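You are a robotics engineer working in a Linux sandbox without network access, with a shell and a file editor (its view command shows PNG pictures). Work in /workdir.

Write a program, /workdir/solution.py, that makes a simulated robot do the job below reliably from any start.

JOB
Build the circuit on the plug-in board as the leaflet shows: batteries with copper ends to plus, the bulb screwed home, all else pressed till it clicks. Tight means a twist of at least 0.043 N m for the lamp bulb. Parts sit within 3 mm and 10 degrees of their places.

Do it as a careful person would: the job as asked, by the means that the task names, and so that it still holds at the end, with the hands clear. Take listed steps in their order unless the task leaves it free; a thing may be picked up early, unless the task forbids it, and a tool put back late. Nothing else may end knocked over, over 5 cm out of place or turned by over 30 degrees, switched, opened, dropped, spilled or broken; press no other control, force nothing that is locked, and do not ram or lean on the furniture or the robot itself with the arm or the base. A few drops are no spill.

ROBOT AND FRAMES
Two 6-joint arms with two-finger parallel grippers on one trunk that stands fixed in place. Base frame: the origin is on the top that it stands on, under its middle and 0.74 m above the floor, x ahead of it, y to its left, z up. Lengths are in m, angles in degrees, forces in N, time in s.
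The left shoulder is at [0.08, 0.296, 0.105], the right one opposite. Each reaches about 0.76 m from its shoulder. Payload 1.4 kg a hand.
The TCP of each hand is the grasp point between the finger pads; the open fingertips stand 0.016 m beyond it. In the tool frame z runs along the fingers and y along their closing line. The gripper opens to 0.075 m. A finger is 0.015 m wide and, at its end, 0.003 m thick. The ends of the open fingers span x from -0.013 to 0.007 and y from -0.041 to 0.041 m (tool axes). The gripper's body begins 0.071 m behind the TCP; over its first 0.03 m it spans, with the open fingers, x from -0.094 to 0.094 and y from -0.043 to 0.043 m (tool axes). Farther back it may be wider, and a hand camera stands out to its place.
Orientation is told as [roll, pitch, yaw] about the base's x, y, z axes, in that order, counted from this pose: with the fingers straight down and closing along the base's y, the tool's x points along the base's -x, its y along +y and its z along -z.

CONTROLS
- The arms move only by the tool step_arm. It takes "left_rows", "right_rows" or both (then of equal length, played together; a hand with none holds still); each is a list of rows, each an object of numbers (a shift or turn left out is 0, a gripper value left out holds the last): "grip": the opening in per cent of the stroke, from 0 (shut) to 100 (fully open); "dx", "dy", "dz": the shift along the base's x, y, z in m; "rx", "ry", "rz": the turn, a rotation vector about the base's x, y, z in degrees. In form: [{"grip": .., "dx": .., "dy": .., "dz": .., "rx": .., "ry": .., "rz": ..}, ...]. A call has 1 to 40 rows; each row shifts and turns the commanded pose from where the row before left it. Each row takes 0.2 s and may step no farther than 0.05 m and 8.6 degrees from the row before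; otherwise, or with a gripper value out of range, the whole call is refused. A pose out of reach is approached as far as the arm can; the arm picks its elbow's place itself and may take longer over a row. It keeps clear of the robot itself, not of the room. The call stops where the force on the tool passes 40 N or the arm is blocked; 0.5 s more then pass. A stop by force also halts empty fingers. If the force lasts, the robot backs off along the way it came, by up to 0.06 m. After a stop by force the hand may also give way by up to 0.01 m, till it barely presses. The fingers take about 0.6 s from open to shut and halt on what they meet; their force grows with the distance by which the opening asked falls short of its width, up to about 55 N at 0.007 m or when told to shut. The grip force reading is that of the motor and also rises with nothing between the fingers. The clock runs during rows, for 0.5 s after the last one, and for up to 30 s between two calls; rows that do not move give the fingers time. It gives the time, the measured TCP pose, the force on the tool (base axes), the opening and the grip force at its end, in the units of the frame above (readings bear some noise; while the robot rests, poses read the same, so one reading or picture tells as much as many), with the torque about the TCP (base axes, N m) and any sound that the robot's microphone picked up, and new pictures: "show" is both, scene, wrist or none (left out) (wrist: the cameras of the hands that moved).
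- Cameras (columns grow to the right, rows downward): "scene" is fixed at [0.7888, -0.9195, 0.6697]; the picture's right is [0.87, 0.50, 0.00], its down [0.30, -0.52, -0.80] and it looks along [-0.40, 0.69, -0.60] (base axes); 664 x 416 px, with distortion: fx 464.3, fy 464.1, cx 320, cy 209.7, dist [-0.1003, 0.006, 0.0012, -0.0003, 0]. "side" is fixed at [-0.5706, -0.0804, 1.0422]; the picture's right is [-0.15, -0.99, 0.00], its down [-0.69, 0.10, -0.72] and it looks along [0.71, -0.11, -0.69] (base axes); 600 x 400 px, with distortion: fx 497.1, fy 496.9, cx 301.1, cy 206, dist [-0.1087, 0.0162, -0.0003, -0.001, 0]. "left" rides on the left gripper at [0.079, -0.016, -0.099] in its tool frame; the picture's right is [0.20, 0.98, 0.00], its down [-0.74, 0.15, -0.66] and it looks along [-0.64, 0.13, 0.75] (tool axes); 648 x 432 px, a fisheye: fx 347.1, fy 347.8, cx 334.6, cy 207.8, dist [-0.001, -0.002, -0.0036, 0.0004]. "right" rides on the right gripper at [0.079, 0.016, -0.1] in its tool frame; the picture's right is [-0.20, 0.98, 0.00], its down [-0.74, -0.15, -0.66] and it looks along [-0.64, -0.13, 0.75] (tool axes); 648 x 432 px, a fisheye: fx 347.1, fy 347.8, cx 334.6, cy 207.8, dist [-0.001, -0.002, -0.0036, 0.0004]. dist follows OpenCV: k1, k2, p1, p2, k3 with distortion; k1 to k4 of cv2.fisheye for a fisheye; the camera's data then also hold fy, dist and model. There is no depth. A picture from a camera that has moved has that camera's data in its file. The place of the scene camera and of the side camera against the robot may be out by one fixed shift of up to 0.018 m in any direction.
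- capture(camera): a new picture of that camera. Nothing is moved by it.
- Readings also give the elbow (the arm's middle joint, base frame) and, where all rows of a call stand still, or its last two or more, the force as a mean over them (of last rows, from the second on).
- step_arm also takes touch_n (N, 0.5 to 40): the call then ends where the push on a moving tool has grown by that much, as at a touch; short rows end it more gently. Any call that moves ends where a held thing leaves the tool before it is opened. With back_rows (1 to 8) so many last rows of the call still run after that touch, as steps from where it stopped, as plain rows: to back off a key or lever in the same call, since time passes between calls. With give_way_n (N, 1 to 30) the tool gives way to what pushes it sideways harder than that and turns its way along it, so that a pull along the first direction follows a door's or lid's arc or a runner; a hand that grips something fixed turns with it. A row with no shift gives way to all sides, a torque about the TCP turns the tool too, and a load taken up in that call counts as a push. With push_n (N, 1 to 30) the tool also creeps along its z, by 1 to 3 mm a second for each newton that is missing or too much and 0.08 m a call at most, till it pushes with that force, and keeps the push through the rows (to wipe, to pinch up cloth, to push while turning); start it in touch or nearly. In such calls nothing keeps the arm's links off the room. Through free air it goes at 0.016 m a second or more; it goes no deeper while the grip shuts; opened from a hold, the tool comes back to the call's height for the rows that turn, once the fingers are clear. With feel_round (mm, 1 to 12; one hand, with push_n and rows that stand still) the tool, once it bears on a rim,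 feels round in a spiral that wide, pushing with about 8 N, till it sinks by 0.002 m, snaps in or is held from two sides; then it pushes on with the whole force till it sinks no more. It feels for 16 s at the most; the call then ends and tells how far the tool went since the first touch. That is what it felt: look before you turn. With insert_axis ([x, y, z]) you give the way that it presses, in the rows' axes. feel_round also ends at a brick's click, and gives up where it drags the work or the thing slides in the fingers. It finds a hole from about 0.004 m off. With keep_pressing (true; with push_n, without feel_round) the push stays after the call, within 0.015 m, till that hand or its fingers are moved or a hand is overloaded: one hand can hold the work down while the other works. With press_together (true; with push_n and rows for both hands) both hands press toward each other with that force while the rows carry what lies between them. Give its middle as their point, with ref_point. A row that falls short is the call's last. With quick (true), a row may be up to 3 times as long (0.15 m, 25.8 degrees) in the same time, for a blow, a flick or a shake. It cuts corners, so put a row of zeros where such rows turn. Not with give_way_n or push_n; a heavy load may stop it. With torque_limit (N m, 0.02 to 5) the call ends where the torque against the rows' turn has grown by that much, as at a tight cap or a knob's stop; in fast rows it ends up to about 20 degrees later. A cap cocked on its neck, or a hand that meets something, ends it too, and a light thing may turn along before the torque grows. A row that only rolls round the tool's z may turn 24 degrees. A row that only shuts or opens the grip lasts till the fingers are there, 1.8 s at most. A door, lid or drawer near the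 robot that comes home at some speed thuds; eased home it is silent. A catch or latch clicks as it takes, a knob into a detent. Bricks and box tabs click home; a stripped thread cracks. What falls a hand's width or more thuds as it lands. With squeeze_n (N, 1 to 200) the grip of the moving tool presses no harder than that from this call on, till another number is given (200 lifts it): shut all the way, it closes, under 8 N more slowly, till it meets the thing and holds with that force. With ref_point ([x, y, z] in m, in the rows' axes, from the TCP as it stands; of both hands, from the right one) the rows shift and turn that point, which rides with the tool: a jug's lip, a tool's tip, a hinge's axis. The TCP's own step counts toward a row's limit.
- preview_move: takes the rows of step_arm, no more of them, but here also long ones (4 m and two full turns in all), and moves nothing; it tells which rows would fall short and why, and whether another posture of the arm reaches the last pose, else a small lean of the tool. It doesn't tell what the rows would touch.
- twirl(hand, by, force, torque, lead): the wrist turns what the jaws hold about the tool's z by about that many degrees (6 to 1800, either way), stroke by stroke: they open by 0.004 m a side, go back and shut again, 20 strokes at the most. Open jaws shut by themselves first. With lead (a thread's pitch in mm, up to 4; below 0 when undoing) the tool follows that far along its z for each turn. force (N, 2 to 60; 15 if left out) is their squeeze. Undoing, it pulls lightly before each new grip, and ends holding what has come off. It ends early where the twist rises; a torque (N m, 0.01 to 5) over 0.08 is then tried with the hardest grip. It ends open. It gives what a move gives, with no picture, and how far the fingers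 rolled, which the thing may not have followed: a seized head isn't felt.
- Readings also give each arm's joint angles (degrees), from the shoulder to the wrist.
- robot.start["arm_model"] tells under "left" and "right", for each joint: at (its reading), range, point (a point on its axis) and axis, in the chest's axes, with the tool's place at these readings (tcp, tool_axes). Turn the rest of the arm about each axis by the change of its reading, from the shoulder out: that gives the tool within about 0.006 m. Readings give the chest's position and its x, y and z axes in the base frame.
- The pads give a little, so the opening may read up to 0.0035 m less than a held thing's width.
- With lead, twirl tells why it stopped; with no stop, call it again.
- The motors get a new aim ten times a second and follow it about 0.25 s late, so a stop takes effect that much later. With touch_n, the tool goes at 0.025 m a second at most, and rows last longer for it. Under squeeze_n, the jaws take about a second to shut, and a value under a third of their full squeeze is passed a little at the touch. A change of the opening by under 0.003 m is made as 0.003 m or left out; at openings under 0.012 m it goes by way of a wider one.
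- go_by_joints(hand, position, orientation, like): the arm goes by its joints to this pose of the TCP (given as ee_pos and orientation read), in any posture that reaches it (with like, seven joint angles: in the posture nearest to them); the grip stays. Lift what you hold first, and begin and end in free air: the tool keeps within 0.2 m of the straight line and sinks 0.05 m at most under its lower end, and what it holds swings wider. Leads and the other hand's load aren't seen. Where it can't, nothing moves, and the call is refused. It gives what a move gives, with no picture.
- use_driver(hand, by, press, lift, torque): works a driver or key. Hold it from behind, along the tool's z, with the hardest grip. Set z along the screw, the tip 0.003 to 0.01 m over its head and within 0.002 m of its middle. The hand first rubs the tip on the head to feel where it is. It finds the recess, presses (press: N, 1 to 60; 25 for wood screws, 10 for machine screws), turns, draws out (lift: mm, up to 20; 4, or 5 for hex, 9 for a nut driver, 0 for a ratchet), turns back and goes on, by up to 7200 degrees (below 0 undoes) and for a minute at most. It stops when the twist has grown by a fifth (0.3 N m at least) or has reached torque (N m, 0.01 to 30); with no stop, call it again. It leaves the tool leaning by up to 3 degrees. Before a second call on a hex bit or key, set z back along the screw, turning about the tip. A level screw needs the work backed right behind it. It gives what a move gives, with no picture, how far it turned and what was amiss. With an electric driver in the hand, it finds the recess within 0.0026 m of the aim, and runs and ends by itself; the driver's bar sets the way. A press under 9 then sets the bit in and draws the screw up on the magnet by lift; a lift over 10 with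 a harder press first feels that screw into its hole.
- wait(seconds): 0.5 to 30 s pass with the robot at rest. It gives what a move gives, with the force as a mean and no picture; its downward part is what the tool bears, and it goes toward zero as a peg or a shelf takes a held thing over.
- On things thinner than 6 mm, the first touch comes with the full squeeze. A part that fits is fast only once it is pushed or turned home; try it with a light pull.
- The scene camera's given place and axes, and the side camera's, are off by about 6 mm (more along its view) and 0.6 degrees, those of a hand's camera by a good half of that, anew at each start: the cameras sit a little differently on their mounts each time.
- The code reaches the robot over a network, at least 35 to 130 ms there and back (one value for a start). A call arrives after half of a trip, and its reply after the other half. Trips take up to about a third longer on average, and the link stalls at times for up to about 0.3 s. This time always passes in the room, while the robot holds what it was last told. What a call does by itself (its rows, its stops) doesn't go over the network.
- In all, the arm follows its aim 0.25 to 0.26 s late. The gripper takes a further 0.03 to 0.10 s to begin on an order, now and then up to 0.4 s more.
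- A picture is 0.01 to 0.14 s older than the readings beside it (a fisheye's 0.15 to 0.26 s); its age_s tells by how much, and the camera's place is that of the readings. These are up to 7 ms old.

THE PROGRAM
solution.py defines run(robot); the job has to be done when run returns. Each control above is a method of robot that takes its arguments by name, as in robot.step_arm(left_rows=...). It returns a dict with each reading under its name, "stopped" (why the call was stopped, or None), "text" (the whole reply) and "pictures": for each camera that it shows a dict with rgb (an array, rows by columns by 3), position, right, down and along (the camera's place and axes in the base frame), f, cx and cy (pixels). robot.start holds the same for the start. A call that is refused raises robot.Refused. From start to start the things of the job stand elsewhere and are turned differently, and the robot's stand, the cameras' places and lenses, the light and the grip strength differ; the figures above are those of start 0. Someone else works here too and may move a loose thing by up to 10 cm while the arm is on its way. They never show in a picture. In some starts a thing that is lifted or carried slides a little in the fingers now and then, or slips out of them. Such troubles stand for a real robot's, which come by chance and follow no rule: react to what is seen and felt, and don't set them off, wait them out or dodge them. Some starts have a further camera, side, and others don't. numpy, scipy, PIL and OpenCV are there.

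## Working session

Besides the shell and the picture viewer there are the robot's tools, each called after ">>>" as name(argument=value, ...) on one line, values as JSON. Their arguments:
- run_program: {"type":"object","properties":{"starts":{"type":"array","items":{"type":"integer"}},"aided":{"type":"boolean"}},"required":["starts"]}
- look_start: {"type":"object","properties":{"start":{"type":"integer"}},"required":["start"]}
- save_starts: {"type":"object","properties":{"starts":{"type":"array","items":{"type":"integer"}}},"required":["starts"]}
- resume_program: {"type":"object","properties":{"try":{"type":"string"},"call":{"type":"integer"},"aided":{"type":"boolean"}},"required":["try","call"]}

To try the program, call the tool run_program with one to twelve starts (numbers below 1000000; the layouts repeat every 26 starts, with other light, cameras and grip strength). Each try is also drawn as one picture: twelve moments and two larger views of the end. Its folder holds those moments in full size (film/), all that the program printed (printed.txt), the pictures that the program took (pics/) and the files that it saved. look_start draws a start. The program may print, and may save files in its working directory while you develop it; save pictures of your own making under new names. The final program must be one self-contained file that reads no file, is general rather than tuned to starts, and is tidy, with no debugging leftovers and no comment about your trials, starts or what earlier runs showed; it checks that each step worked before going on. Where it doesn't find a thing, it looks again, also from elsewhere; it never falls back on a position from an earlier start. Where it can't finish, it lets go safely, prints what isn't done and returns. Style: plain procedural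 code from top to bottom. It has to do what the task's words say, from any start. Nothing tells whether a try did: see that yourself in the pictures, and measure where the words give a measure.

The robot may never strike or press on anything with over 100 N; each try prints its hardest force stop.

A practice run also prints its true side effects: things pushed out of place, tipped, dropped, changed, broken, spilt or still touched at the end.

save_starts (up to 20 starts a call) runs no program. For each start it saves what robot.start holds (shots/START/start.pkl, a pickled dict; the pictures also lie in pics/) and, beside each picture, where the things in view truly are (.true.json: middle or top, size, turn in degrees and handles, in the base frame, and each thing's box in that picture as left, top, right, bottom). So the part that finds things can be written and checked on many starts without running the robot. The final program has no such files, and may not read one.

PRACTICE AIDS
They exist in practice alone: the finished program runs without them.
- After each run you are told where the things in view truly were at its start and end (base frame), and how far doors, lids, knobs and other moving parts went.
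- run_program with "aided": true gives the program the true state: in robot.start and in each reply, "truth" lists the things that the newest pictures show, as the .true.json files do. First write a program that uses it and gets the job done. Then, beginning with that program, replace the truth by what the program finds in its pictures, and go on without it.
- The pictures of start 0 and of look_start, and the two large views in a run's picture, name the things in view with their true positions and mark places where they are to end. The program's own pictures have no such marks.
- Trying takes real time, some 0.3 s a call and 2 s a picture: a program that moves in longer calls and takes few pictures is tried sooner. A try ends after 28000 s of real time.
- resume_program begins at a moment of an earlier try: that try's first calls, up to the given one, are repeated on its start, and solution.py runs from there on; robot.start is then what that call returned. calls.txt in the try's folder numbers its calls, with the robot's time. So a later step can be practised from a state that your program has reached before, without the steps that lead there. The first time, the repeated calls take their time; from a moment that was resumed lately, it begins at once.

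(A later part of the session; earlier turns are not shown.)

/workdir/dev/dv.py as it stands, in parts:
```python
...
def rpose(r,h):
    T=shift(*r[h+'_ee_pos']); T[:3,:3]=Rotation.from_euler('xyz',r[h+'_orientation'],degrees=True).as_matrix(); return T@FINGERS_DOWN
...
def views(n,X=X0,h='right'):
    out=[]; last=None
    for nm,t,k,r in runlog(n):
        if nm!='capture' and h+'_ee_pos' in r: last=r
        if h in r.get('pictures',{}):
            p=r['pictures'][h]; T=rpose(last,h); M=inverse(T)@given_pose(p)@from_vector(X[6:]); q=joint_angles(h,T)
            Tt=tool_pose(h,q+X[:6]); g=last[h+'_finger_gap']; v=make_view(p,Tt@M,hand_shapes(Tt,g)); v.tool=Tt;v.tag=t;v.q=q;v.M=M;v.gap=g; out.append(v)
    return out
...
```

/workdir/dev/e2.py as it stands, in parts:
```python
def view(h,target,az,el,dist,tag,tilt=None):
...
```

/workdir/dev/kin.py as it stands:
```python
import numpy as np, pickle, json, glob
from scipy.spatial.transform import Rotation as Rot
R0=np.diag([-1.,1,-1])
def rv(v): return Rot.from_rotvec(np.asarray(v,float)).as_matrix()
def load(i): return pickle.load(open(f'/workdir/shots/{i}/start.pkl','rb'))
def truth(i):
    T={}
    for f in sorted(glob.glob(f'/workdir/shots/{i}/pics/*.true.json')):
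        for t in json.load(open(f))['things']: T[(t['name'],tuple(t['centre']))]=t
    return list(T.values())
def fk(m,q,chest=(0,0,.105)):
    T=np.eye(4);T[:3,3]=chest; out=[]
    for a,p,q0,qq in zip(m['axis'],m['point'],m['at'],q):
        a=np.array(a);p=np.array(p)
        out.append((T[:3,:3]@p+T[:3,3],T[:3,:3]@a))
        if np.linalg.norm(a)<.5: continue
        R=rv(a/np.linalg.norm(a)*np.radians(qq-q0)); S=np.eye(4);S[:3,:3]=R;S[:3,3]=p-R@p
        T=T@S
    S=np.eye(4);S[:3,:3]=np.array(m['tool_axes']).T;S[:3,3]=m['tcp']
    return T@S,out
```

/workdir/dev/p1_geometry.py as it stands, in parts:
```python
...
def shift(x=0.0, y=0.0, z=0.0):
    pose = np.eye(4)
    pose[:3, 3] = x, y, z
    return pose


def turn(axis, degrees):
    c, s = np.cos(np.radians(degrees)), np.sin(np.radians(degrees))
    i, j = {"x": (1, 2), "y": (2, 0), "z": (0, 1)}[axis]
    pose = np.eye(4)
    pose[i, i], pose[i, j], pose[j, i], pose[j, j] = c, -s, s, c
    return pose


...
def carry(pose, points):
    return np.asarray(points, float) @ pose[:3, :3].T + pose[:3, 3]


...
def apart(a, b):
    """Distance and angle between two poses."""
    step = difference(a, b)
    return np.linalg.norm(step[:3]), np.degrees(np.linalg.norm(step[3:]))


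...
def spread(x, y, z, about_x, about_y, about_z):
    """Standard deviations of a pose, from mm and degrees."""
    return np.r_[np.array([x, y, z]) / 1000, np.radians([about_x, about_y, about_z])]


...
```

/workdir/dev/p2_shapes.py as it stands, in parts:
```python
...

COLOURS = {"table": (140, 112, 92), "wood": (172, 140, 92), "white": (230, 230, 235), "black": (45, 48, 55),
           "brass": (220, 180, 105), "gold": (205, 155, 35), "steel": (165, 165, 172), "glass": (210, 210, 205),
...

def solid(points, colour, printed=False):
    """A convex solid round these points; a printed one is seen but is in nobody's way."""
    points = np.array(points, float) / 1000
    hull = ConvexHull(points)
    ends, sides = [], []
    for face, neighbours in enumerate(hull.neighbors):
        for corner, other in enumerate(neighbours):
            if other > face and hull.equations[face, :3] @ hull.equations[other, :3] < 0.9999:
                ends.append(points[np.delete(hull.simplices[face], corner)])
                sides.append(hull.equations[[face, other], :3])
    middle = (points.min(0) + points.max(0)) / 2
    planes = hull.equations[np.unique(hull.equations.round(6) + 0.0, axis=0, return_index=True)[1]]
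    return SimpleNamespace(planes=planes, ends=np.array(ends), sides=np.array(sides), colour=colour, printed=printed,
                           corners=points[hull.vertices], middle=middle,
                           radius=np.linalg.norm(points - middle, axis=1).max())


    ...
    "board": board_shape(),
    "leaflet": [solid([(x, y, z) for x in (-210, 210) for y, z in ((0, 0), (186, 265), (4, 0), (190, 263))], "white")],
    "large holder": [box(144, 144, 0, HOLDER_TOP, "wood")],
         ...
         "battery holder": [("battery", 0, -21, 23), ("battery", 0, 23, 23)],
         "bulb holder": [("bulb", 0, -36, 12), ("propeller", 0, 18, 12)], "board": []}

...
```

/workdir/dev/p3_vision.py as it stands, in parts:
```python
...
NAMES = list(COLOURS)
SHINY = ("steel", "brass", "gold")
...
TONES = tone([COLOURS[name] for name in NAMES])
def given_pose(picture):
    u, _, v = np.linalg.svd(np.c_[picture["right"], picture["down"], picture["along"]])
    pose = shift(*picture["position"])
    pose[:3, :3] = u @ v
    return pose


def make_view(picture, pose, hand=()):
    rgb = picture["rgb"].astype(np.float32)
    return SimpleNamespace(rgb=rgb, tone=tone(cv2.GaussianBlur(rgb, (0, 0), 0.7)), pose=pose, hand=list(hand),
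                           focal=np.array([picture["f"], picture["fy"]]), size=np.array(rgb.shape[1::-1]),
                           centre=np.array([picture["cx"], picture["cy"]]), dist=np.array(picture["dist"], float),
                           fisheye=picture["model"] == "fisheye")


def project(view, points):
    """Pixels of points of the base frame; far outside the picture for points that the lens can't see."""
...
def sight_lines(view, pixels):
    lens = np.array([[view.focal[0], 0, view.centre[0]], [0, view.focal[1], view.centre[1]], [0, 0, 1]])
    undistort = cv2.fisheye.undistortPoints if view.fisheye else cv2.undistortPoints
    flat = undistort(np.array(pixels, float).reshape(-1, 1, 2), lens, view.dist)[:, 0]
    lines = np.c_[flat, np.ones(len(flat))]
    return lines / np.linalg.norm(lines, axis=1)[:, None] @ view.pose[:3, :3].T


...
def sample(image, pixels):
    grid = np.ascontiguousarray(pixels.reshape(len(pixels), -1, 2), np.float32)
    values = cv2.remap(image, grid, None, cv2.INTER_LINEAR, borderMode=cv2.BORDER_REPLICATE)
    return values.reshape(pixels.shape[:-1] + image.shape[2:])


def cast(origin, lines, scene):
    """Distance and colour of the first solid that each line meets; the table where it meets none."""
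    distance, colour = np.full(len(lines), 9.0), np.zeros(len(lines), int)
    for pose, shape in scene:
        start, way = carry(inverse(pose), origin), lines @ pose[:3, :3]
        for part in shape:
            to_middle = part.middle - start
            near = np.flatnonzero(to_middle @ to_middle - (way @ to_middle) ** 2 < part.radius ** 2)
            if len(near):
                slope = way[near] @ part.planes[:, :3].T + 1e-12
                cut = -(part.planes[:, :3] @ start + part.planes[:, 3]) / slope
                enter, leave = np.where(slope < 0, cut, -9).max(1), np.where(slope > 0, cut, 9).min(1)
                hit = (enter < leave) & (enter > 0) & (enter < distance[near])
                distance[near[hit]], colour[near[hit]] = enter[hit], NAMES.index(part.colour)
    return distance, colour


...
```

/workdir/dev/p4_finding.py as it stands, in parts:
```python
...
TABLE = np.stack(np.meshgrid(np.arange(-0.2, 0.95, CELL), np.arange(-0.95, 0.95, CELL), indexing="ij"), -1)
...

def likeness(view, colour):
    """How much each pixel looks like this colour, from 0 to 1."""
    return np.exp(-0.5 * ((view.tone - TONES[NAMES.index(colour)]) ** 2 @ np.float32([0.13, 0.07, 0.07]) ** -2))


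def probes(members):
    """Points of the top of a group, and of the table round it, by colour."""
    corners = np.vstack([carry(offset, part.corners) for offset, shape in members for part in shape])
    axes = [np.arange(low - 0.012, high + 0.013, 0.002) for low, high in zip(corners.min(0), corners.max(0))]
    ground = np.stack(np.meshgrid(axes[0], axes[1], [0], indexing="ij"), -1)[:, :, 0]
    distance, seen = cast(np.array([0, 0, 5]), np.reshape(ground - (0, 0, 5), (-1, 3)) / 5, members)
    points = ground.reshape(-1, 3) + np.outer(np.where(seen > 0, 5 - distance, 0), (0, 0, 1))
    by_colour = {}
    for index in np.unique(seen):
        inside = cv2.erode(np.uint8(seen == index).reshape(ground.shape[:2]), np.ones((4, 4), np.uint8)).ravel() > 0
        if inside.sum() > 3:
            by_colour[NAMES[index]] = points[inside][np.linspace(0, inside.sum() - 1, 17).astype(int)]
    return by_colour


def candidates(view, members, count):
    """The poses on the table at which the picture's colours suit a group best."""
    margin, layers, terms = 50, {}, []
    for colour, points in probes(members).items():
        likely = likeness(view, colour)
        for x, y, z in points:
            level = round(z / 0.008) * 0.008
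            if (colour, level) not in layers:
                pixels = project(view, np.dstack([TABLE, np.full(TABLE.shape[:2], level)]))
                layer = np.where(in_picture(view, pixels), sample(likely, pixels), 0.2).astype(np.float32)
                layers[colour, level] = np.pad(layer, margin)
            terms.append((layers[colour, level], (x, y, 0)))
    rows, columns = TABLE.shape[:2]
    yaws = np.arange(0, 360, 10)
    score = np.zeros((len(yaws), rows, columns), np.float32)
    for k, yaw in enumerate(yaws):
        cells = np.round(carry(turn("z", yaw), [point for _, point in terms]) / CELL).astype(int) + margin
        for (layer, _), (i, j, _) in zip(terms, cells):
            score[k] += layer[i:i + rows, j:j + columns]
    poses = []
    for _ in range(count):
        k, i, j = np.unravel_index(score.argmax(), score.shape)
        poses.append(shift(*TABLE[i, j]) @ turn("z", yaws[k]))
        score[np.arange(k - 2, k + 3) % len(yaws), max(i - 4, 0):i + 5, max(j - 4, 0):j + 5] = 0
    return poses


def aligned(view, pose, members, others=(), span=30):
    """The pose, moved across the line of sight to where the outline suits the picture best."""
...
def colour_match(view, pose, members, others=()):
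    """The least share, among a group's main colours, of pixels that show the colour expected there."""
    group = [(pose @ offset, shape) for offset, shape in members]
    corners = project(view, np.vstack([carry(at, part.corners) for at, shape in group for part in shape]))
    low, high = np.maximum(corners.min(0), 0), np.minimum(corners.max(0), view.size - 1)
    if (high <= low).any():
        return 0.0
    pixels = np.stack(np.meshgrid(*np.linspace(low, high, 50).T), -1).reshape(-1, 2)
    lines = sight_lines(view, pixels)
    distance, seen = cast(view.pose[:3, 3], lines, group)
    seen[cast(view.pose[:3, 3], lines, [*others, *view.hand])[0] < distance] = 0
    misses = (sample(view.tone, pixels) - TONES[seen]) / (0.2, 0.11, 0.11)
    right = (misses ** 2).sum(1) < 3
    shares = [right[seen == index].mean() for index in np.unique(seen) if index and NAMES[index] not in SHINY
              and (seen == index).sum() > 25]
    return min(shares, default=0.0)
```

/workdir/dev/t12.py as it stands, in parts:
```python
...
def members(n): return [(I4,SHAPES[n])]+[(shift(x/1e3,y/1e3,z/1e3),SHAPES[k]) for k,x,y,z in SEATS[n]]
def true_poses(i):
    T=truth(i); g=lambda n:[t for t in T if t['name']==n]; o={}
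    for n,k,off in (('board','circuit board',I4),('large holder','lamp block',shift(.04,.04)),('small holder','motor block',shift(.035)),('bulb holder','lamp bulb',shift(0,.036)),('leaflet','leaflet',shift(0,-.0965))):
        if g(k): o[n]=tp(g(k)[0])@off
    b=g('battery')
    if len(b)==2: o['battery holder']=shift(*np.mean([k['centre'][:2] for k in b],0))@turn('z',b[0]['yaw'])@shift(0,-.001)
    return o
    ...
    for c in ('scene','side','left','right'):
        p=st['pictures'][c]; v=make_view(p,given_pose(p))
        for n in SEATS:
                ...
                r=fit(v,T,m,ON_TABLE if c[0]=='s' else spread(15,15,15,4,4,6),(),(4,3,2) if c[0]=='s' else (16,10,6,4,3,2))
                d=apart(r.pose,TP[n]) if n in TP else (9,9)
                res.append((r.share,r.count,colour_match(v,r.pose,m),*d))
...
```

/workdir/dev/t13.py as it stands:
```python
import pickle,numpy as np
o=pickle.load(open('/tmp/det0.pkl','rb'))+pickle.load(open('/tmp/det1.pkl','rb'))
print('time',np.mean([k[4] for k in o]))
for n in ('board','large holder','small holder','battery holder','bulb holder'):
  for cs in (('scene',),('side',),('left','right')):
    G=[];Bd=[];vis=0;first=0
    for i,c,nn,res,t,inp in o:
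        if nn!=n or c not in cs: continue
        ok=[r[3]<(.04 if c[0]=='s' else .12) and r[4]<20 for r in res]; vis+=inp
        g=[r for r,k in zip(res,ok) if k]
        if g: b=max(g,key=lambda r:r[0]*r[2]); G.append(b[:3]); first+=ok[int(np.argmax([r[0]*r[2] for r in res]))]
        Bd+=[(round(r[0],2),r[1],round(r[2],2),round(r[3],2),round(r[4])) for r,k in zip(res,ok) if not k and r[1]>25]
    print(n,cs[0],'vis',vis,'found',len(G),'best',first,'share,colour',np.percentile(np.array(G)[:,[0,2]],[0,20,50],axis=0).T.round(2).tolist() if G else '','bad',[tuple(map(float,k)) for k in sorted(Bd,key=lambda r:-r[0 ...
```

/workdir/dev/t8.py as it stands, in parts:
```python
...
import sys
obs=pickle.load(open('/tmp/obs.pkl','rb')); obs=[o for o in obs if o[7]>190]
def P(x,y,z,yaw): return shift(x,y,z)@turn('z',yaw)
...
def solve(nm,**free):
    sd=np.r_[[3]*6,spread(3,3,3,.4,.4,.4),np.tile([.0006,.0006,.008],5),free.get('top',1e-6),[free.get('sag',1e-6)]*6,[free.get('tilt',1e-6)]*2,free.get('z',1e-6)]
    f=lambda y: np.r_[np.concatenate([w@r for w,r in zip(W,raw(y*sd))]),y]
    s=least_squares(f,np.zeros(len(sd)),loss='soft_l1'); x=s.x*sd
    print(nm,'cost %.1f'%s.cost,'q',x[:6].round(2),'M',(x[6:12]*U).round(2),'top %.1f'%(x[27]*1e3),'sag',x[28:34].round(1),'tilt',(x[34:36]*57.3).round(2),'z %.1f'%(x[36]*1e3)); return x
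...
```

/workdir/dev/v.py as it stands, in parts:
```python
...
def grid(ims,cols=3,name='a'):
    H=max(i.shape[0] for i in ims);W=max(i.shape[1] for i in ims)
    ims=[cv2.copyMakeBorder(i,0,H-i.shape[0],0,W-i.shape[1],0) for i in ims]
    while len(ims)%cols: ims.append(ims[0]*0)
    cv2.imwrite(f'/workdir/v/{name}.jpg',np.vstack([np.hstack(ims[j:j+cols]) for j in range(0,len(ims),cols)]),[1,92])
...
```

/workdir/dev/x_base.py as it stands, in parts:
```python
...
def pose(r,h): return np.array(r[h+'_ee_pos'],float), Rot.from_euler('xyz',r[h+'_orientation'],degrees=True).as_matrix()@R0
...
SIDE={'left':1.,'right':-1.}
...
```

```bash
cd /workdir/dev && cat > t14.py <<'E'
from t12 import *
S={}; good=[]
def collect(v,T,m,key):
    group=[(T@o,s) for o,s in m]; cs=project(v,np.vstack([carry(a,p.corners) for a,s in group for p in s])); lo,hi=np.maximum(cs.min(0),0),np.minimum(cs.max(0),v.size-1)
    px=np.stack(np.meshgrid(np.arange(lo[0],hi[0]),np.arange(lo[1],hi[1])),-1); d,seen=cast(v.pose[:3,3],sight_lines(v,px),group+v.hand); seen=seen.reshape(px.shape[:2]); tn=sample(v.tone,px)
    for k in np.unique(seen):
        msk=cv2.erode(np.uint8(seen==k),np.ones((3,3)))>0
        if msk.sum()>3: x=tn[msk]; S.setdefault((NAMES[k],key),[]).append(x[np.random.randint(len(x),size=60)])
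for i in range(26):
    st=load(i); TP=true_poses(i)
    for c in ('scene','side'):
        p=st['pictures'][c]; v=make_view(p,given_pose(p))
        for n in SEATS:
            if n not in TP: continue
            m=members(n); r=fit(v,aligned(v,TP[n],m,span=14),m,spread(10,10,10,.5,.5,2),(),(3,2,2)); good.append((n,c,r.share,r.count))
            if r.share>.55: collect(v,r.pose,m,'far')
for n in SEATS: print(n,[np.percentile([g[2] for g in good if g[:2]==(n,c)],[0,10,25,50,90]).round(2) for c in('scene','side')])
for t,n,q,M,rel,inf,sh,cnt in pickle.load(open('/tmp/obs.pkl','rb')): 
    if 'V' not in globals(): V={v.tag:v for v in views(6)}
    collect(V[t],V[t].pose@rel,members(n),'near')
for k in sorted(S):
    x=np.vstack(S[k]); med=np.median(x,0); a=np.degrees(np.arctan2(x[:,2],x[:,1])); a0=np.degrees(np.arctan2(med[2],med[1]))
    rgb=np.exp(np.linalg.solve(np.array([[SHADING/3]*3,[.5,-.5,0],[.25,.25,-.5]]),med))-15
    print(k,rgb.round(),'model',TONES[NAMES.index(k[0])].round(2),'med',med.round(2),'L',np.percentile(x[:,0],[10,90]).round(2),'sat',np.percentile(np.hypot(x[:,1],x[:,2]),[10,90]).round(2),'hue',round(a0),np.percentile((a-a0+180)%360-180,[10,90]).round())
E
python t14.py
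```

```text
large holder [array([0.52, 0.55, 0.62, 0.68, 0.74]), array([0.11, 0.42, 0.53, 0.58, 0.69])]
small holder [array([0.48, 0.53, 0.61, 0.69, 0.79]), array([0.21, 0.42, 0.51, 0.58, 0.74])]
battery holder [array([0.43, 0.52, 0.57, 0.68, 0.78]), array([0.11, 0.31, 0.42, 0.57, 0.74])]
bulb holder [array([0.44, 0.51, 0.55, 0.61, 0.78]), array([0.18, 0.42, 0.52, 0.61, 0.79])]
board [array([0.21, 0.25, 0.32, 0.35, 0.4 ]), array([0.13, 0.29, 0.33, 0.35, 0.44])]
('black', 'far') [59. 54. 46.] model [ 1.66 -0.02 -0.06] med [1.69 0.04 0.08] L [1.48 1.81] sat [0.02 0.26] hue 64 [-11.  91.]
('black', 'near') [43. 45. 50.] model [ 1.66 -0.02 -0.06] med [ 1.64 -0.02 -0.04] L [1.41 1.87] sat [0.03 0.19] hue -112 [-11. 161.]
('blue', 'far') [ 38.  60. 107.] model [ 1.82 -0.29 -0.51] med [ 1.75 -0.17 -0.33] L [1.61 1.86] sat [0.23 0.48] hue -118 [-6. 15.]
('blue', 'near') [ 36.  66. 130.] model [ 1.82 -0.29 -0.51] med [ 1.77 -0.23 -0.4 ] L [1.67 1.84] sat [0.23 0.51] hue -119 [-5. 25.]
('brass', 'near') [187. 164. 115.] model [2.07 0.09 0.29] med [2.05 0.06 0.19] L [1.98 2.1 ] sat [0.15 0.28] hue 72 [-2.  3.]
('copper', 'far') [189. 123.  60.] model [1.97 0.26 0.45] med [1.94 0.19 0.4 ] L [1.8  2.01] sat [0.31 0.57] hue 64 [-2.  3.]
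('copper', 'near') [202. 125.  54.] model [1.97 0.26 0.45] med [1.94 0.22 0.46] L [1.75 2.02] sat [0.32 0.71] hue 65 [-6.  5.]
('glass', 'far') [220. 214. 198.] model [2.16 0.   0.01] med [2.17 0.01 0.04] L [2.08 2.22] sat [0.02 0.08] hue 72 [-11.  24.]
('glass', 'near') [190. 185. 176.] model [2.16 0.   0.01] med [2.12 0.01 0.03] L [1.96 2.21] sat [0.02 0.06] hue 67 [-6.  6.]
('gold', 'far') [145. 108.  21.] model [1.93 0.13 0.68] med [1.8  0.13 0.68] L [1.67 1.91] sat [0.53 0.89] hue 79 [-2.  2.]
('gold', 'near') [142. 113.  38.] model [1.93 0.13 0.68] med [1.85 0.1  0.5 ] L [1.64 2.07] sat [0.32 1.06] hue 78 [-3.  2.]
('green', 'far') [50. 93. 44.] model [ 1.74 -0.45  0.2 ] med [ 1.73 -0.25  0.18] L [1.58 1.86] sat [0.25 0.43] hue 145 [-31.  20.]
('green', 'near') [45. 82. 26.] model [ 1.74 -0.45  0.2 ] med [ 1.65 -0.24  0.31] L [1.57 1.87] sat [0.29 0.44] hue 128 [-17.  40.]
('hand', 'near') [51. 48. 48.] model [ 1.71  0.   -0.03] med [1.66 0.02 0.01] L [1.47 1.84] sat [0.01 0.13] hue 21 [-127.   31.]
('orange', 'far') [183. 104.  39.] model [1.89 0.31 0.65] med [1.87 0.25 0.53] L [1.67 1.99] sat [0.44 0.8 ] hue 64 [-5.  5.]
('orange', 'near') [147.  79.  22.] model [1.89 0.31 0.65] med [1.77 0.27 0.6 ] L [1.6  1.93] sat [0.49 0.83] hue 65 [-5.  4.]
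('red', 'far') [152.  51.  42.] model [1.75 0.71 0.28] med [1.78 0.46 0.3 ] L [1.58 1.89] sat [0.45 0.75] hue 33 [-6. 13.]
('red', 'near') [149.  52.  53.] model [1.75 0.71 0.28] med [1.8  0.45 0.22] L [1.59 1.91] sat [0.28 0.69] hue 26 [-2. 23.]
('steel', 'far') [152. 147. 150.] model [ 2.08  0.   -0.02] med [ 2.04  0.01 -0.  ] L [1.87 2.17] sat [0.01 0.1 ] hue -4 [-122.   59.]
('steel', 'near') [120. 122. 125.] model [ 2.08  0.   -0.02] med [ 1.97 -0.01 -0.02] L [1.81 2.09] sat [0.01 0.15] hue -110 [-12. 173.]
('table', 'far') [124.  98.  78.] model [1.94 0.1  0.14] med [1.89 0.1  0.15] L [1.75 1.97] sat [0.12 0.23] hue 56 [-3.  4.]
('table', 'near') [126. 101.  83.] model [1.94 0.1  0.14] med [1.9  0.1  0.13] L [1.7 2. ] sat [0.13 0.25] hue 53 [-3.  6.]
('teal', 'far') [ 57. 135. 138.] model [ 1.88 -0.5  -0.28] med [ 1.91 -0.37 -0.19] L [1.84 1.96] sat [0.28 0.51] hue -152 [-4.  2.]
('teal', 'near') [ 40. 113. 121.] model [ 1.88 -0.5  -0.28] med [ 1.83 -0.43 -0.24] L [1.64 1.94] sat [0.31 0.61] hue -150 [-3.  1.]
('white', 'far') [254. 254. 254.] model [ 2.2   0.   -0.01] med [2.24 0.   0.  ] L [2.23 2.24] sat [0. 0.] hue 3 [-106.  125.]
('white', 'near') [223. 226. 230.] model [ 2.2   0.   -0.01] med [ 2.19 -0.01 -0.01] L [2.11 2.23] sat [0.01 0.02] hue -113 [-11.  12.]
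('wood', 'far') [157. 127.  88.] model [1.99 0.09 0.23] med [1.96 0.1  0.21] L [1.8  2.04] sat [0.18 0.3 ] hue 65 [-3.  4.]
('wood', 'near') [138. 109.  75.] model [1.99 0.09 0.23] med [1.91 0.1  0.21] L [1.69 2.02] sat [0.19 0.36] hue 64 [-2.  5.]
('yellow', 'far') [183. 155.  37.] model [1.95 0.06 0.71] med [1.92 0.07 0.63] L [1.74 2.03] sat [0.47 0.84] hue 83 [-2.  2.]
('yellow', 'near') [155. 131.  23.] model [1.95 0.06 0.71] med [1.84 0.08 0.71] L [1.71 2.02] sat [0.5  0.94] hue 84 [-2.  1.]
```

```bash
cd /workdir/dev && python - <<'E'
s=open('p2_shapes.py').read()
a=s.index('COLOURS = {'); b=s.index('def solid')
s=s[:a]+'''COLOURS = {"table": (130, 104, 86), "wood": (158, 126, 86), "white": (236, 237, 240), "black": (48, 48, 48),
           "brass": (195, 165, 105), "gold": (150, 115, 25), "steel": (145, 145, 148), "glass": (205, 200, 190),
           "red": (150, 46, 44), "yellow": (172, 146, 29), "green": (45, 95, 38), "blue": (35, 63, 122),
           "teal": (46, 124, 130), "copper": (197, 122, 55), "orange": (170, 92, 29), "hand": (52, 50, 50)}


'''+s[b:]
s=s.replace('''corners=points[hull.vertices], middle=middle,''','''corners=points[hull.vertices], middle=middle, width=np.median(np.ptp(points, axis=0)),''')
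open('p2_shapes.py','w').write(s)
s=open('p3_vision.py').read()
s=s.replace('''        for part in shape:
            facing =''','''        for part in shape:
            if part.printed and part.width * view.focal[0] < 1.8 * np.linalg.norm(local_eye - part.middle):
                continue
            facing =''')
open('p3_vision.py','w').write(s)
s=open('p4_finding.py').read()
a=s.index('def likeness'); b=s.index('def probes')
s=s[:a]+'''def likeness(tones, colour):
    """How much each tone looks like this colour, from 0 to 1; the hue has to suit better than the saturation."""
    light, *chroma = TONES[NAMES.index(colour)]
    saturation = np.hypot(*chroma)
    a, b = chroma / saturation if saturation > 0.01 else (0, 1)
    tolerance = 0.07 if colour == "black" else 0.035
    misses = [(tones[..., 0] - light) / (0.08 if colour == "white" else 0.16),
              (tones[..., 1] * a + tones[..., 2] * b - saturation) / (tolerance + 0.3 * saturation),
              (tones[..., 1] * b - tones[..., 2] * a) / (tolerance + (0.35 if colour == "green" else 0.1) * saturation)]
    return np.exp(-0.5 * sum(miss ** 2 for miss in misses)).astype(np.float32)


'''+s[b:]
s=s.replace("likely = likeness(view, colour)","likely = likeness(view.tone, colour)")
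s=s.replace("if inside.sum() > 3:","if inside.sum() > 3 and NAMES[index] not in SHINY:")
s=s.replace('''    misses = (sample(view.tone, pixels) - TONES[seen]) / (0.2, 0.11, 0.11)
    right = (misses ** 2).sum(1) < 3
    shares = [right[seen == index].mean() for index in np.unique(seen) if index and NAMES[index] not in SHINY
              and (seen == index).sum() > 25]
''','''    tones = sample(view.tone, pixels)
    shares = [(likeness(tones[seen == index], NAMES[index]) > 0.1).mean() for index in np.unique(seen)
              if index and NAMES[index] not in SHINY and (seen == index).sum() > 60]
''')
s=s.replace("return min(shares, default=0.0)","return np.mean(shares) if shares else 0.0").replace("The least share, among","The mean share, over")
open('p4_finding.py','w').write(s)
s=open('t12.py').read()
s=s.replace("d=apart(r.pose,TP[n]) if n in TP else (9,9)","d=min([apart(r.pose@turn('z',a),TP[n]) for a in ((0,180) if n=='board' else (0,))],key=lambda d:d[1]) if n in TP else (9,9)")
open('t12.py','w').write(s)
E
export OMP_NUM_THREADS=1; (python t12.py 0 & python t12.py 1; wait); python t13.py
```

```text
time 0.239831640628668
board scene vis 26 found 11 best 9 share,colour [[0.06, 0.17, 0.54], [0.39, 0.46, 0.54]] bad [(0.34, 280.0, 0.49, 0.05, 1.0), (0.29, 257.0, 0.46, 0.01, 90.0)]
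board side vis 26 found 10 best 9 share,colour [[0.25, 0.34, 0.49], [0.39, 0.48, 0.59]] bad [(0.48, 133.0, 0.55, 0.06, 0.0), (0.38, 203.0, 0.64, 0.06, 1.0)]
board left vis 11 found 3 best 2 share,colour [[0.22, 0.24, 0.26], [0.27, 0.36, 0.49]] bad [(0.41, 167.0, 0.74, 0.29, 23.0), (0.5, 269.0, 0.58, 0.02, 88.0)]
large holder scene vis 26 found 26 best 26 share,colour [[0.59, 0.72, 0.76], [0.71, 0.74, 0.8]] bad [(0.31, 121.0, 0.52, 0.12, 179.0), (0.32, 63.0, 0.5, 0.04, 0.0)]
large holder side vis 26 found 25 best 25 share,colour [[0.61, 0.74, 0.8], [0.62, 0.69, 0.78]] bad [(0.31, 88.0, 0.56, 0.04, 1.0), (0.28, 64.0, 0.57, 0.03, 25.0)]
large holder left vis 23 found 6 best 5 share,colour [[0.03, 0.44, 0.49], [0.39, 0.57, 0.64]] bad [(0.26, 327.0, 0.35, 0.09, 177.0), (0.16, 218.0, 0.56, 0.28, 30.0)]
small holder scene vis 26 found 24 best 24 share,colour [[0.33, 0.8, 0.84], [0.6, 0.7, 0.76]] bad [(0.28, 104.0, 0.47, 0.06, 178.0), (0.22, 106.0, 0.51, 0.03, 70.0)]
small holder side vis 26 found 12 best 12 share,colour [[0.46, 0.81, 0.87], [0.59, 0.7, 0.78]] bad [(0.72, 43.0, 0.67, 0.05, 1.0), (0.33, 73.0, 0.55, 0.04, 41.0)]
small holder left vis 3 found 0 best 0 share,colour  bad [(0.19, 148.0, 0.61, 0.75, 20.0), (0.14, 175.0, 0.44, 0.73, 30.0)]
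battery holder scene vis 26 found 24 best 24 share,colour [[0.69, 0.77, 0.83], [0.84, 0.88, 0.92]] bad [(0.75, 44.0, 0.88, 0.02, 180.0), (0.71, 59.0, 0.87, 0.02, 179.0)]
battery holder side vis 26 found 18 best 18 share,colour [[0.56, 0.74, 0.86], [0.73, 0.85, 0.9]] bad [(0.81, 42.0, 0.9, 0.02, 179.0), (0.7, 47.0, 0.92, 0.01, 179.0)]
battery holder left vis 22 found 7 best 5 share,colour [[0.13, 0.31, 0.52], [0.55, 0.6, 0.68]] bad [(0.38, 69.0, 0.85, 0.03, 173.0), (0.41, 75.0, 0.77, 0.05, 174.0)]
bulb holder scene vis 26 found 24 best 24 share,colour [[0.59, 0.67, 0.84], [0.81, 0.93, 0.97]] bad [(0.53, 34.0, 0.94, 0.01, 26.0), (0.46, 35.0, 0.92, 0.01, 35.0)]
bulb holder side vis 26 found 17 best 17 share,colour [[0.36, 0.57, 0.79], [0.75, 0.88, 0.97]] bad [(0.62, 45.0, 0.68, 0.02, 119.0), (0.45, 33.0, 0.84, 0.03, 44.0)]
bulb holder left vis 3 found 1 best 1 share,colour [[0.32, 0.32, 0.32], [0.6, 0.6, 0.6]] bad [(0.17, 139.0, 0.95, 0.22, 42.0), (0.16, 99.0, 0.96, 0.61, 75.0)]
```

```bash
cd /workdir/dev && cat > t15.py <<'E'
from t12 import *
o=pickle.load(open('/tmp/det0.pkl','rb'))+pickle.load(open('/tmp/det1.pkl','rb')); ims=[]
for i,c,n,res,t,inp in o:
    if n=='board' and c=='scene' and not any(r[3]<.04 and r[4]<20 for r in res) and len(ims)<6:
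        p=load(i)['pictures'][c]; v=make_view(p,given_pose(p)); im=np.ascontiguousarray(p['rgb'][:,:,::-1])
        for k,T in enumerate(candidates(v,members(n),3)):
            cv2.polylines(im,[np.int32(project(v,carry(T,[(-.12,-.095,.02),(.12,-.095,.02),(.12,.095,.02),(-.12,.095,.02)])))],True,[(0,0,255),(0,200,0),(255,0,0)][k],1)
        ims.append(lab(cv2.resize(im,(560,370)),i))
grid(ims,3)
E
python t15.py
```

```text
(no output)
```

View /workdir/v/a.jpg

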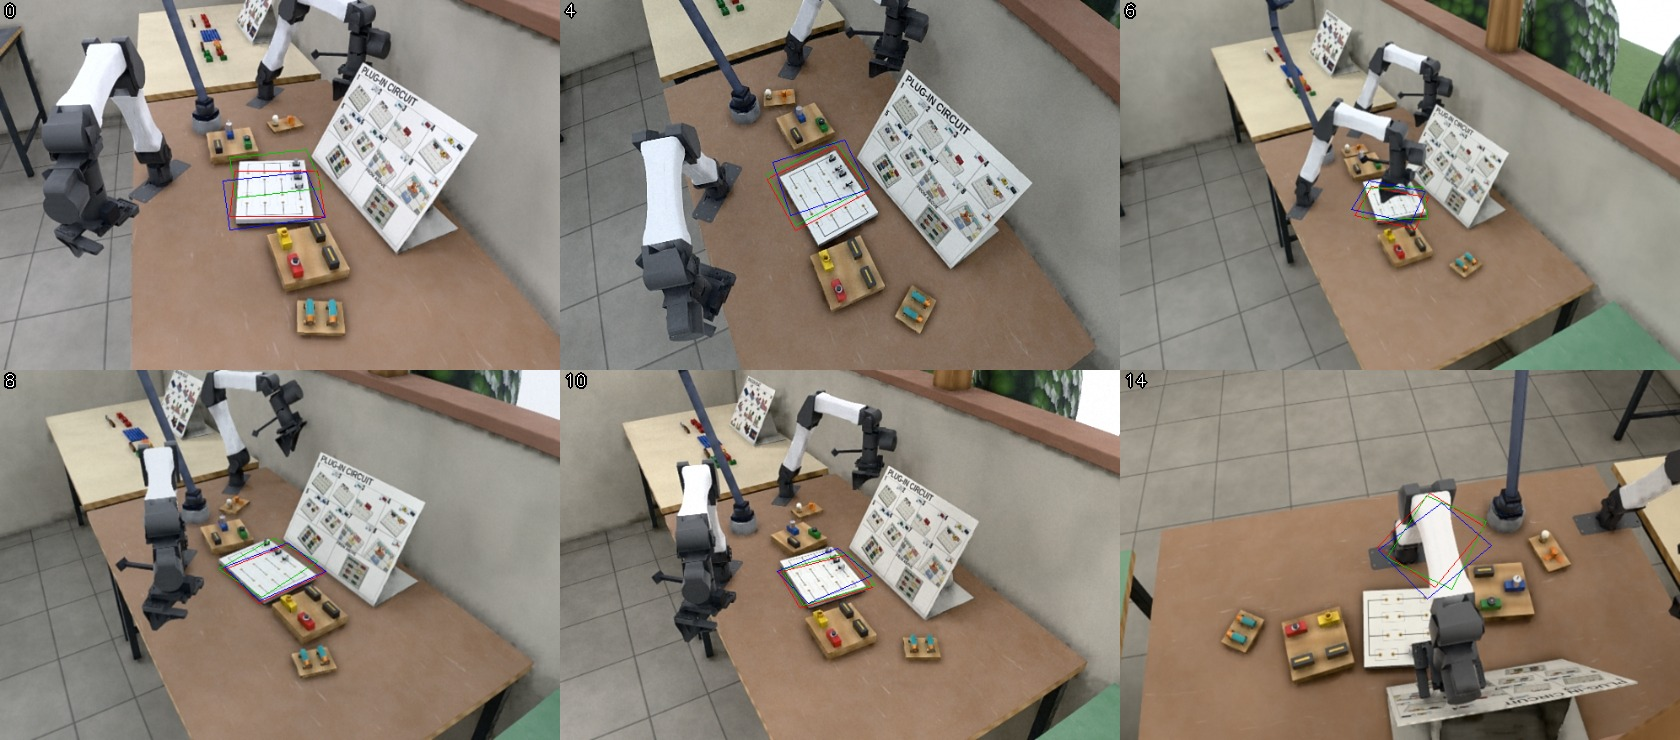

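```bash
cd /workdir/dev && python - <<'E'
s=open('p4_finding.py').read()
s=s.replace('''            by_colour[NAMES[index]] = points[inside][np.linspace(0, inside.sum() - 1, 17).astype(int)]
''','''            by_colour[NAMES[index]] = scattered(points[inside], 30)
''')
s=s.replace('''def probes(''','''def scattered(points, count):
    chosen, distance = [], np.linalg.norm(points - points.mean(0), axis=1)
    for _ in range(count):
        chosen.append(points[distance.argmax()])
        distance = np.minimum(distance, np.linalg.norm(points - chosen[-1], axis=1))
    return chosen


def probes(''')
s=s.replace("np.arange(low - 0.012, high + 0.013, 0.002)","np.arange(low - 0.016, high + 0.017, 0.002)")
s=s.replace('''def candidates(view, members, count):''','''def candidates(view, members, count, near=None, within=0.15):''')
s=s.replace('''    poses = []
''','''    if near is not None:
        score *= np.linalg.norm(TABLE - near[:2], axis=2) < within
    poses = []
''')
s=s.replace("margin, layers, terms = 50,","margin, layers, terms = 64,")
open('p4_finding.py','w').write(s)
s=open('p2_shapes.py').read()
s=s.replace('''(0, 0), (186, 265), (4, 0), (190, 263))], "white")]''','''(-96, 0), (90, 265), (-92, 0), (94, 263))], "paper")]''').replace('"hand": (52, 50, 50)}','"hand": (52, 50, 50),\n           "paper": (205, 205, 203)}').replace('"board": []}','"board": [], "leaflet": []}')
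open('p2_shapes.py','w').write(s)
s=open('t12.py').read().replace("shift(0,-.0965)","I4"); open('t12.py','w').write(s)
s=open('t13.py').read().replace("('board','large","('leaflet','board','large"); open('t13.py','w').write(s)
E
export OMP_NUM_THREADS=1; (python t12.py 0 & python t12.py 1; wait); python t13.py
```

```text
time 0.3091830217685455
leaflet scene vis 22 found 0 best 0 share,colour  bad [(0.32, 108.0, 0.89, 0.05, 180.0), (0.31, 106.0, 0.88, 0.01, 179.0)]
leaflet side vis 22 found 0 best 0 share,colour  bad [(0.35, 68.0, 0.87, 0.06, 179.0), (0.33, 69.0, 0.88, 0.03, 178.0)]
leaflet left vis 30 found 15 best 15 share,colour [[0.66, 0.81, 0.9], [0.67, 0.93, 0.95]] bad [(0.93, 107.0, 0.97, 0.13, 7.0), (0.97, 192.0, 0.91, 9.0, 9.0)]
board scene vis 26 found 12 best 12 share,colour [[0.15, 0.26, 0.61], [0.46, 0.59, 0.65]] bad [(0.34, 280.0, 0.49, 0.05, 1.0), (0.22, 285.0, 0.75, 0.05, 90.0)]
board side vis 26 found 11 best 11 share,colour [[0.21, 0.5, 0.63], [0.49, 0.58, 0.62]] bad [(0.66, 116.0, 0.59, 0.06, 0.0), (0.48, 133.0, 0.54, 0.06, 0.0)]
board left vis 11 found 4 best 3 share,colour [[0.15, 0.15, 0.47], [0.11, 0.24, 0.42]] bad [(0.6, 225.0, 0.65, 0.04, 86.0), (0.44, 298.0, 0.65, 0.05, 90.0)]
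large holder scene vis 26 found 26 best 26 share,colour [[0.59, 0.72, 0.76], [0.71, 0.74, 0.8]] bad [(0.31, 121.0, 0.52, 0.12, 179.0), (0.32, 63.0, 0.5, 0.04, 0.0)]
large holder side vis 26 found 24 best 24 share,colour [[0.62, 0.75, 0.79], [0.63, 0.7, 0.78]] bad [(0.31, 88.0, 0.56, 0.04, 1.0), (0.24, 156.0, 0.65, 0.02, 21.0)]
large holder left vis 23 found 7 best 6 share,colour [[0.1, 0.18, 0.45], [0.56, 0.57, 0.62]] bad [(0.16, 391.0, 0.59, 0.43, 81.0), (0.16, 210.0, 0.57, 0.29, 31.0)]
small holder scene vis 26 found 22 best 22 share,colour [[0.35, 0.76, 0.85], [0.54, 0.7, 0.76]] bad [(0.34, 99.0, 0.4, 0.55, 174.0), (0.32, 102.0, 0.38, 0.48, 6.0)]
small holder side vis 26 found 15 best 15 share,colour [[0.33, 0.8, 0.84], [0.56, 0.65, 0.74]] bad [(0.2, 66.0, 0.85, 0.41, 75.0), (0.31, 110.0, 0.49, 0.07, 179.0)]
small holder left vis 3 found 0 best 0 share,colour  bad [(0.19, 81.0, 0.57, 0.2, 111.0), (0.12, 160.0, 0.46, 0.72, 26.0)]
battery holder scene vis 26 found 24 best 24 share,colour [[0.67, 0.77, 0.83], [0.8, 0.88, 0.92]] bad [(0.74, 47.0, 0.9, 0.02, 180.0), (0.72, 50.0, 0.89, 0.02, 179.0)]
battery holder side vis 26 found 19 best 19 share,colour [[0.43, 0.76, 0.87], [0.82, 0.85, 0.91]] bad [(0.81, 42.0, 0.9, 0.02, 179.0), (0.76, 49.0, 0.89, 0.01, 180.0)]
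battery holder left vis 22 found 6 best 6 share,colour [[0.44, 0.52, 0.61], [0.55, 0.62, 0.73]] bad [(0.52, 75.0, 0.86, 0.01, 178.0), (0.38, 69.0, 0.85, 0.03, 173.0)]
bulb holder scene vis 26 found 24 best 24 share,colour [[0.45, 0.67, 0.84], [0.81, 0.92, 0.97]] bad [(0.57, 28.0, 0.88, 0.05, 122.0), (0.53, 34.0, 0.94, 0.01, 26.0)]
bulb holder side vis 26 found 18 best 18 share,colour [[0.4, 0.54, 0.78], [0.75, 0.85, 0.96]] bad [(0.58, 48.0, 0.66, 0.02, 121.0), (0.58, 43.0, 0.65, 0.03, 120.0)]
bulb holder left vis 3 found 1 best 1 share,colour [[0.33, 0.33, 0.33], [0.67, 0.67, 0.67]] bad [(0.21, 47.0, 0.78, 0.25, 0.0), (0.16, 149.0, 0.94, 0.23, 42.0)]
```

```bash
cd /workdir/dev && python - <<'E'
s=open('p4_finding.py').read()
s=s.replace('''        likely = likeness(view.tone, colour)
''','''        likely = 1 - likeness(view.tone, members[0][1][0].colour) if colour == "table" else likeness(view.tone, colour)
''')
s=s.replace("sample(likely, pixels), 0.2)","sample(likely, pixels), 0.35)")
open('p4_finding.py','w').write(s)
E
cat > t13.py <<'E'
import pickle,numpy as np
o=pickle.load(open('/tmp/det0.pkl','rb'))+pickle.load(open('/tmp/det1.pkl','rb'))
for n in ('leaflet','board','large holder','small holder','battery holder','bulb holder'):
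  for cs in (('scene',),('side',),('left','right')):
    G=[];Bd=[];vis=0;first=0;miss=[]
    for i,c,nn,res,t,inp in o:
        if nn!=n or c not in cs or res[0][3]==9: continue
        ok=[r[3]<(.07 if c[0]=='s' else .12) and r[4]<20 for r in res]; vis+=inp
        g=[r for r,k in zip(res,ok) if k]; sc=lambda r:r[0]*r[2]*r[1]**.5
        if g: b=max(g,key=sc); G.append(b[:3]); first+=ok[int(np.argmax([sc(r) for r in res]))]
        elif inp: miss.append(i)
        Bd+=[(round(r[0],2),r[1],round(r[2],2),round(r[3],2),round(r[4])) for r,k in zip(res,ok) if not k and r[1]>25 and r[3]>.07]
    print(n,cs[0],vis,len(G),first,np.percentile(np.array(G)[:,[0,2]],[0,20,50],axis=0).T.round(2).tolist() if G else '','bad',[tuple(map(float,k)) for k in sorted(Bd,key=lambda r:-r[0]*r[2])[:1]],sorted(miss) if c!='x' and cs[0]=='scene' else '')
E
export OMP_NUM_THREADS=1; (python t12.py 0 & python t12.py 1; wait); python t13.py
```

```text
leaflet scene 22 0 0  bad [(0.33, 115.0, 0.86, 0.18, 68.0)] [0, 1, 2, 3, 4, 5, 6, 7, 9, 10, 11, 12, 14, 15, 16, 17, 18, 20, 21, 22, 23, 24]
leaflet side 22 3 2 [[0.25, 0.28, 0.32], [0.72, 0.75, 0.79]] bad [(0.6, 73.0, 0.92, 0.21, 60.0)] 
leaflet left 30 20 17 [[0.04, 0.53, 0.85], [0.66, 0.88, 0.93]] bad [(0.71, 188.0, 0.96, 0.09, 28.0)] 
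board scene 26 24 24 [[0.37, 0.62, 0.67], [0.54, 0.6, 0.65]] bad [(0.14, 201.0, 0.47, 0.54, 27.0)] [9, 14]
board side 26 25 25 [[0.38, 0.48, 0.6], [0.45, 0.58, 0.64]] bad [(0.22, 130.0, 0.45, 0.08, 41.0)] 
board left 11 1 0 [[0.12, 0.12, 0.12], [0.39, 0.39, 0.39]] bad [(0.38, 247.0, 0.66, 0.35, 25.0)] 
large holder scene 26 26 26 [[0.59, 0.72, 0.76], [0.71, 0.74, 0.8]] bad [(0.31, 121.0, 0.52, 0.12, 179.0)] []
large holder side 26 24 24 [[0.55, 0.73, 0.8], [0.63, 0.69, 0.78]] bad [(0.44, 27.0, 0.61, 0.98, 90.0)] 
large holder left 23 5 5 [[0.44, 0.45, 0.53], [0.57, 0.61, 0.66]] bad [(0.22, 186.0, 0.7, 0.35, 9.0)] 
small holder scene 26 20 20 [[0.37, 0.79, 0.83], [0.54, 0.7, 0.78]] bad [(0.4, 75.0, 0.49, 0.1, 179.0)] [2, 6, 7, 11, 15, 20]
small holder side 26 19 19 [[0.2, 0.77, 0.82], [0.33, 0.63, 0.71]] bad [(0.23, 26.0, 0.88, 0.52, 88.0)] 
small holder left 3 1 0 [[0.0, 0.0, 0.0], [0.31, 0.31, 0.31]] bad [(0.92, 38.0, 0.57, 0.49, 163.0)] 
battery holder scene 26 26 26 [[0.59, 0.75, 0.83], [0.76, 0.88, 0.92]] bad [(0.23, 44.0, 0.65, 0.82, 96.0)] []
battery holder side 26 20 20 [[0.31, 0.69, 0.86], [0.66, 0.85, 0.9]] bad [(0.21, 43.0, 0.64, 0.81, 75.0)] 
battery holder left 22 6 6 [[0.47, 0.52, 0.65], [0.55, 0.62, 0.73]] bad [(0.42, 33.0, 0.94, 0.77, 103.0)] 
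bulb holder scene 26 23 23 [[0.38, 0.66, 0.8], [0.81, 0.92, 0.97]] bad [(0.27, 26.0, 0.89, 0.24, 117.0)] [11, 14, 20]
bulb holder side 26 17 17 [[0.44, 0.58, 0.77], [0.76, 0.89, 0.97]] bad [(0.3, 33.0, 0.87, 0.23, 174.0)] 
bulb holder left 3 0 0  bad [(0.34, 41.0, 0.85, 0.3, 178.0)] 
```

```bash
cd /workdir/dev && cat > t16.py <<'E'
from t12 import *
ims=[]
for i,h,c in ((0,'right','scene'),(8,'right','scene'),(4,'right','scene'),(0,'right','side'),(14,'right','scene'),(0,'left','side')):
    st=load(i); p=st['pictures'][c]; v=make_view(p,given_pose(p)); T=rpose(st,h)
    at=carry(T,[-.02,0,-.1]); cpx=project(v,at); w=.17/np.linalg.norm(at-v.pose[:3,3])*v.focal[0]; size=500
    s=size/2/w; A=np.array([[s,0,size/2-s*cpx[0]],[0,s,size/2-s*cpx[1]]]); im=cv2.warpAffine(np.ascontiguousarray((v.rgb[:,:,::-1]/255)**.6*255).astype('u1'),A,(size,size),flags=cv2.INTER_CUBIC)
    def ln(P,col): 
        u=project(v,carry(T,np.array(P)/1e3)); cv2.polylines(im,[np.int32(u@A[:,:2].T+A[:,2])],False,col,1,cv2.LINE_AA)
    for z in (-71,-101): ln([(-94,-43,z),(94,-43,z),(94,43,z),(-94,43,z),(-94,-43,z)],(0,255,255))
    ln([(0,0,16),(0,0,-71)],(0,0,255)); ln([(-44,0,0),(-44,0,-166)],(255,0,0)); ln([(0,-38,16),(0,38,16)],(0,0,255)); ln([(79,16*-SIDE[h],-100),(79,16*-SIDE[h],-95)],(255,0,255))
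    ims.append(im)
grid(ims,3)
E
python t16.py
```

```text
(no output)
```

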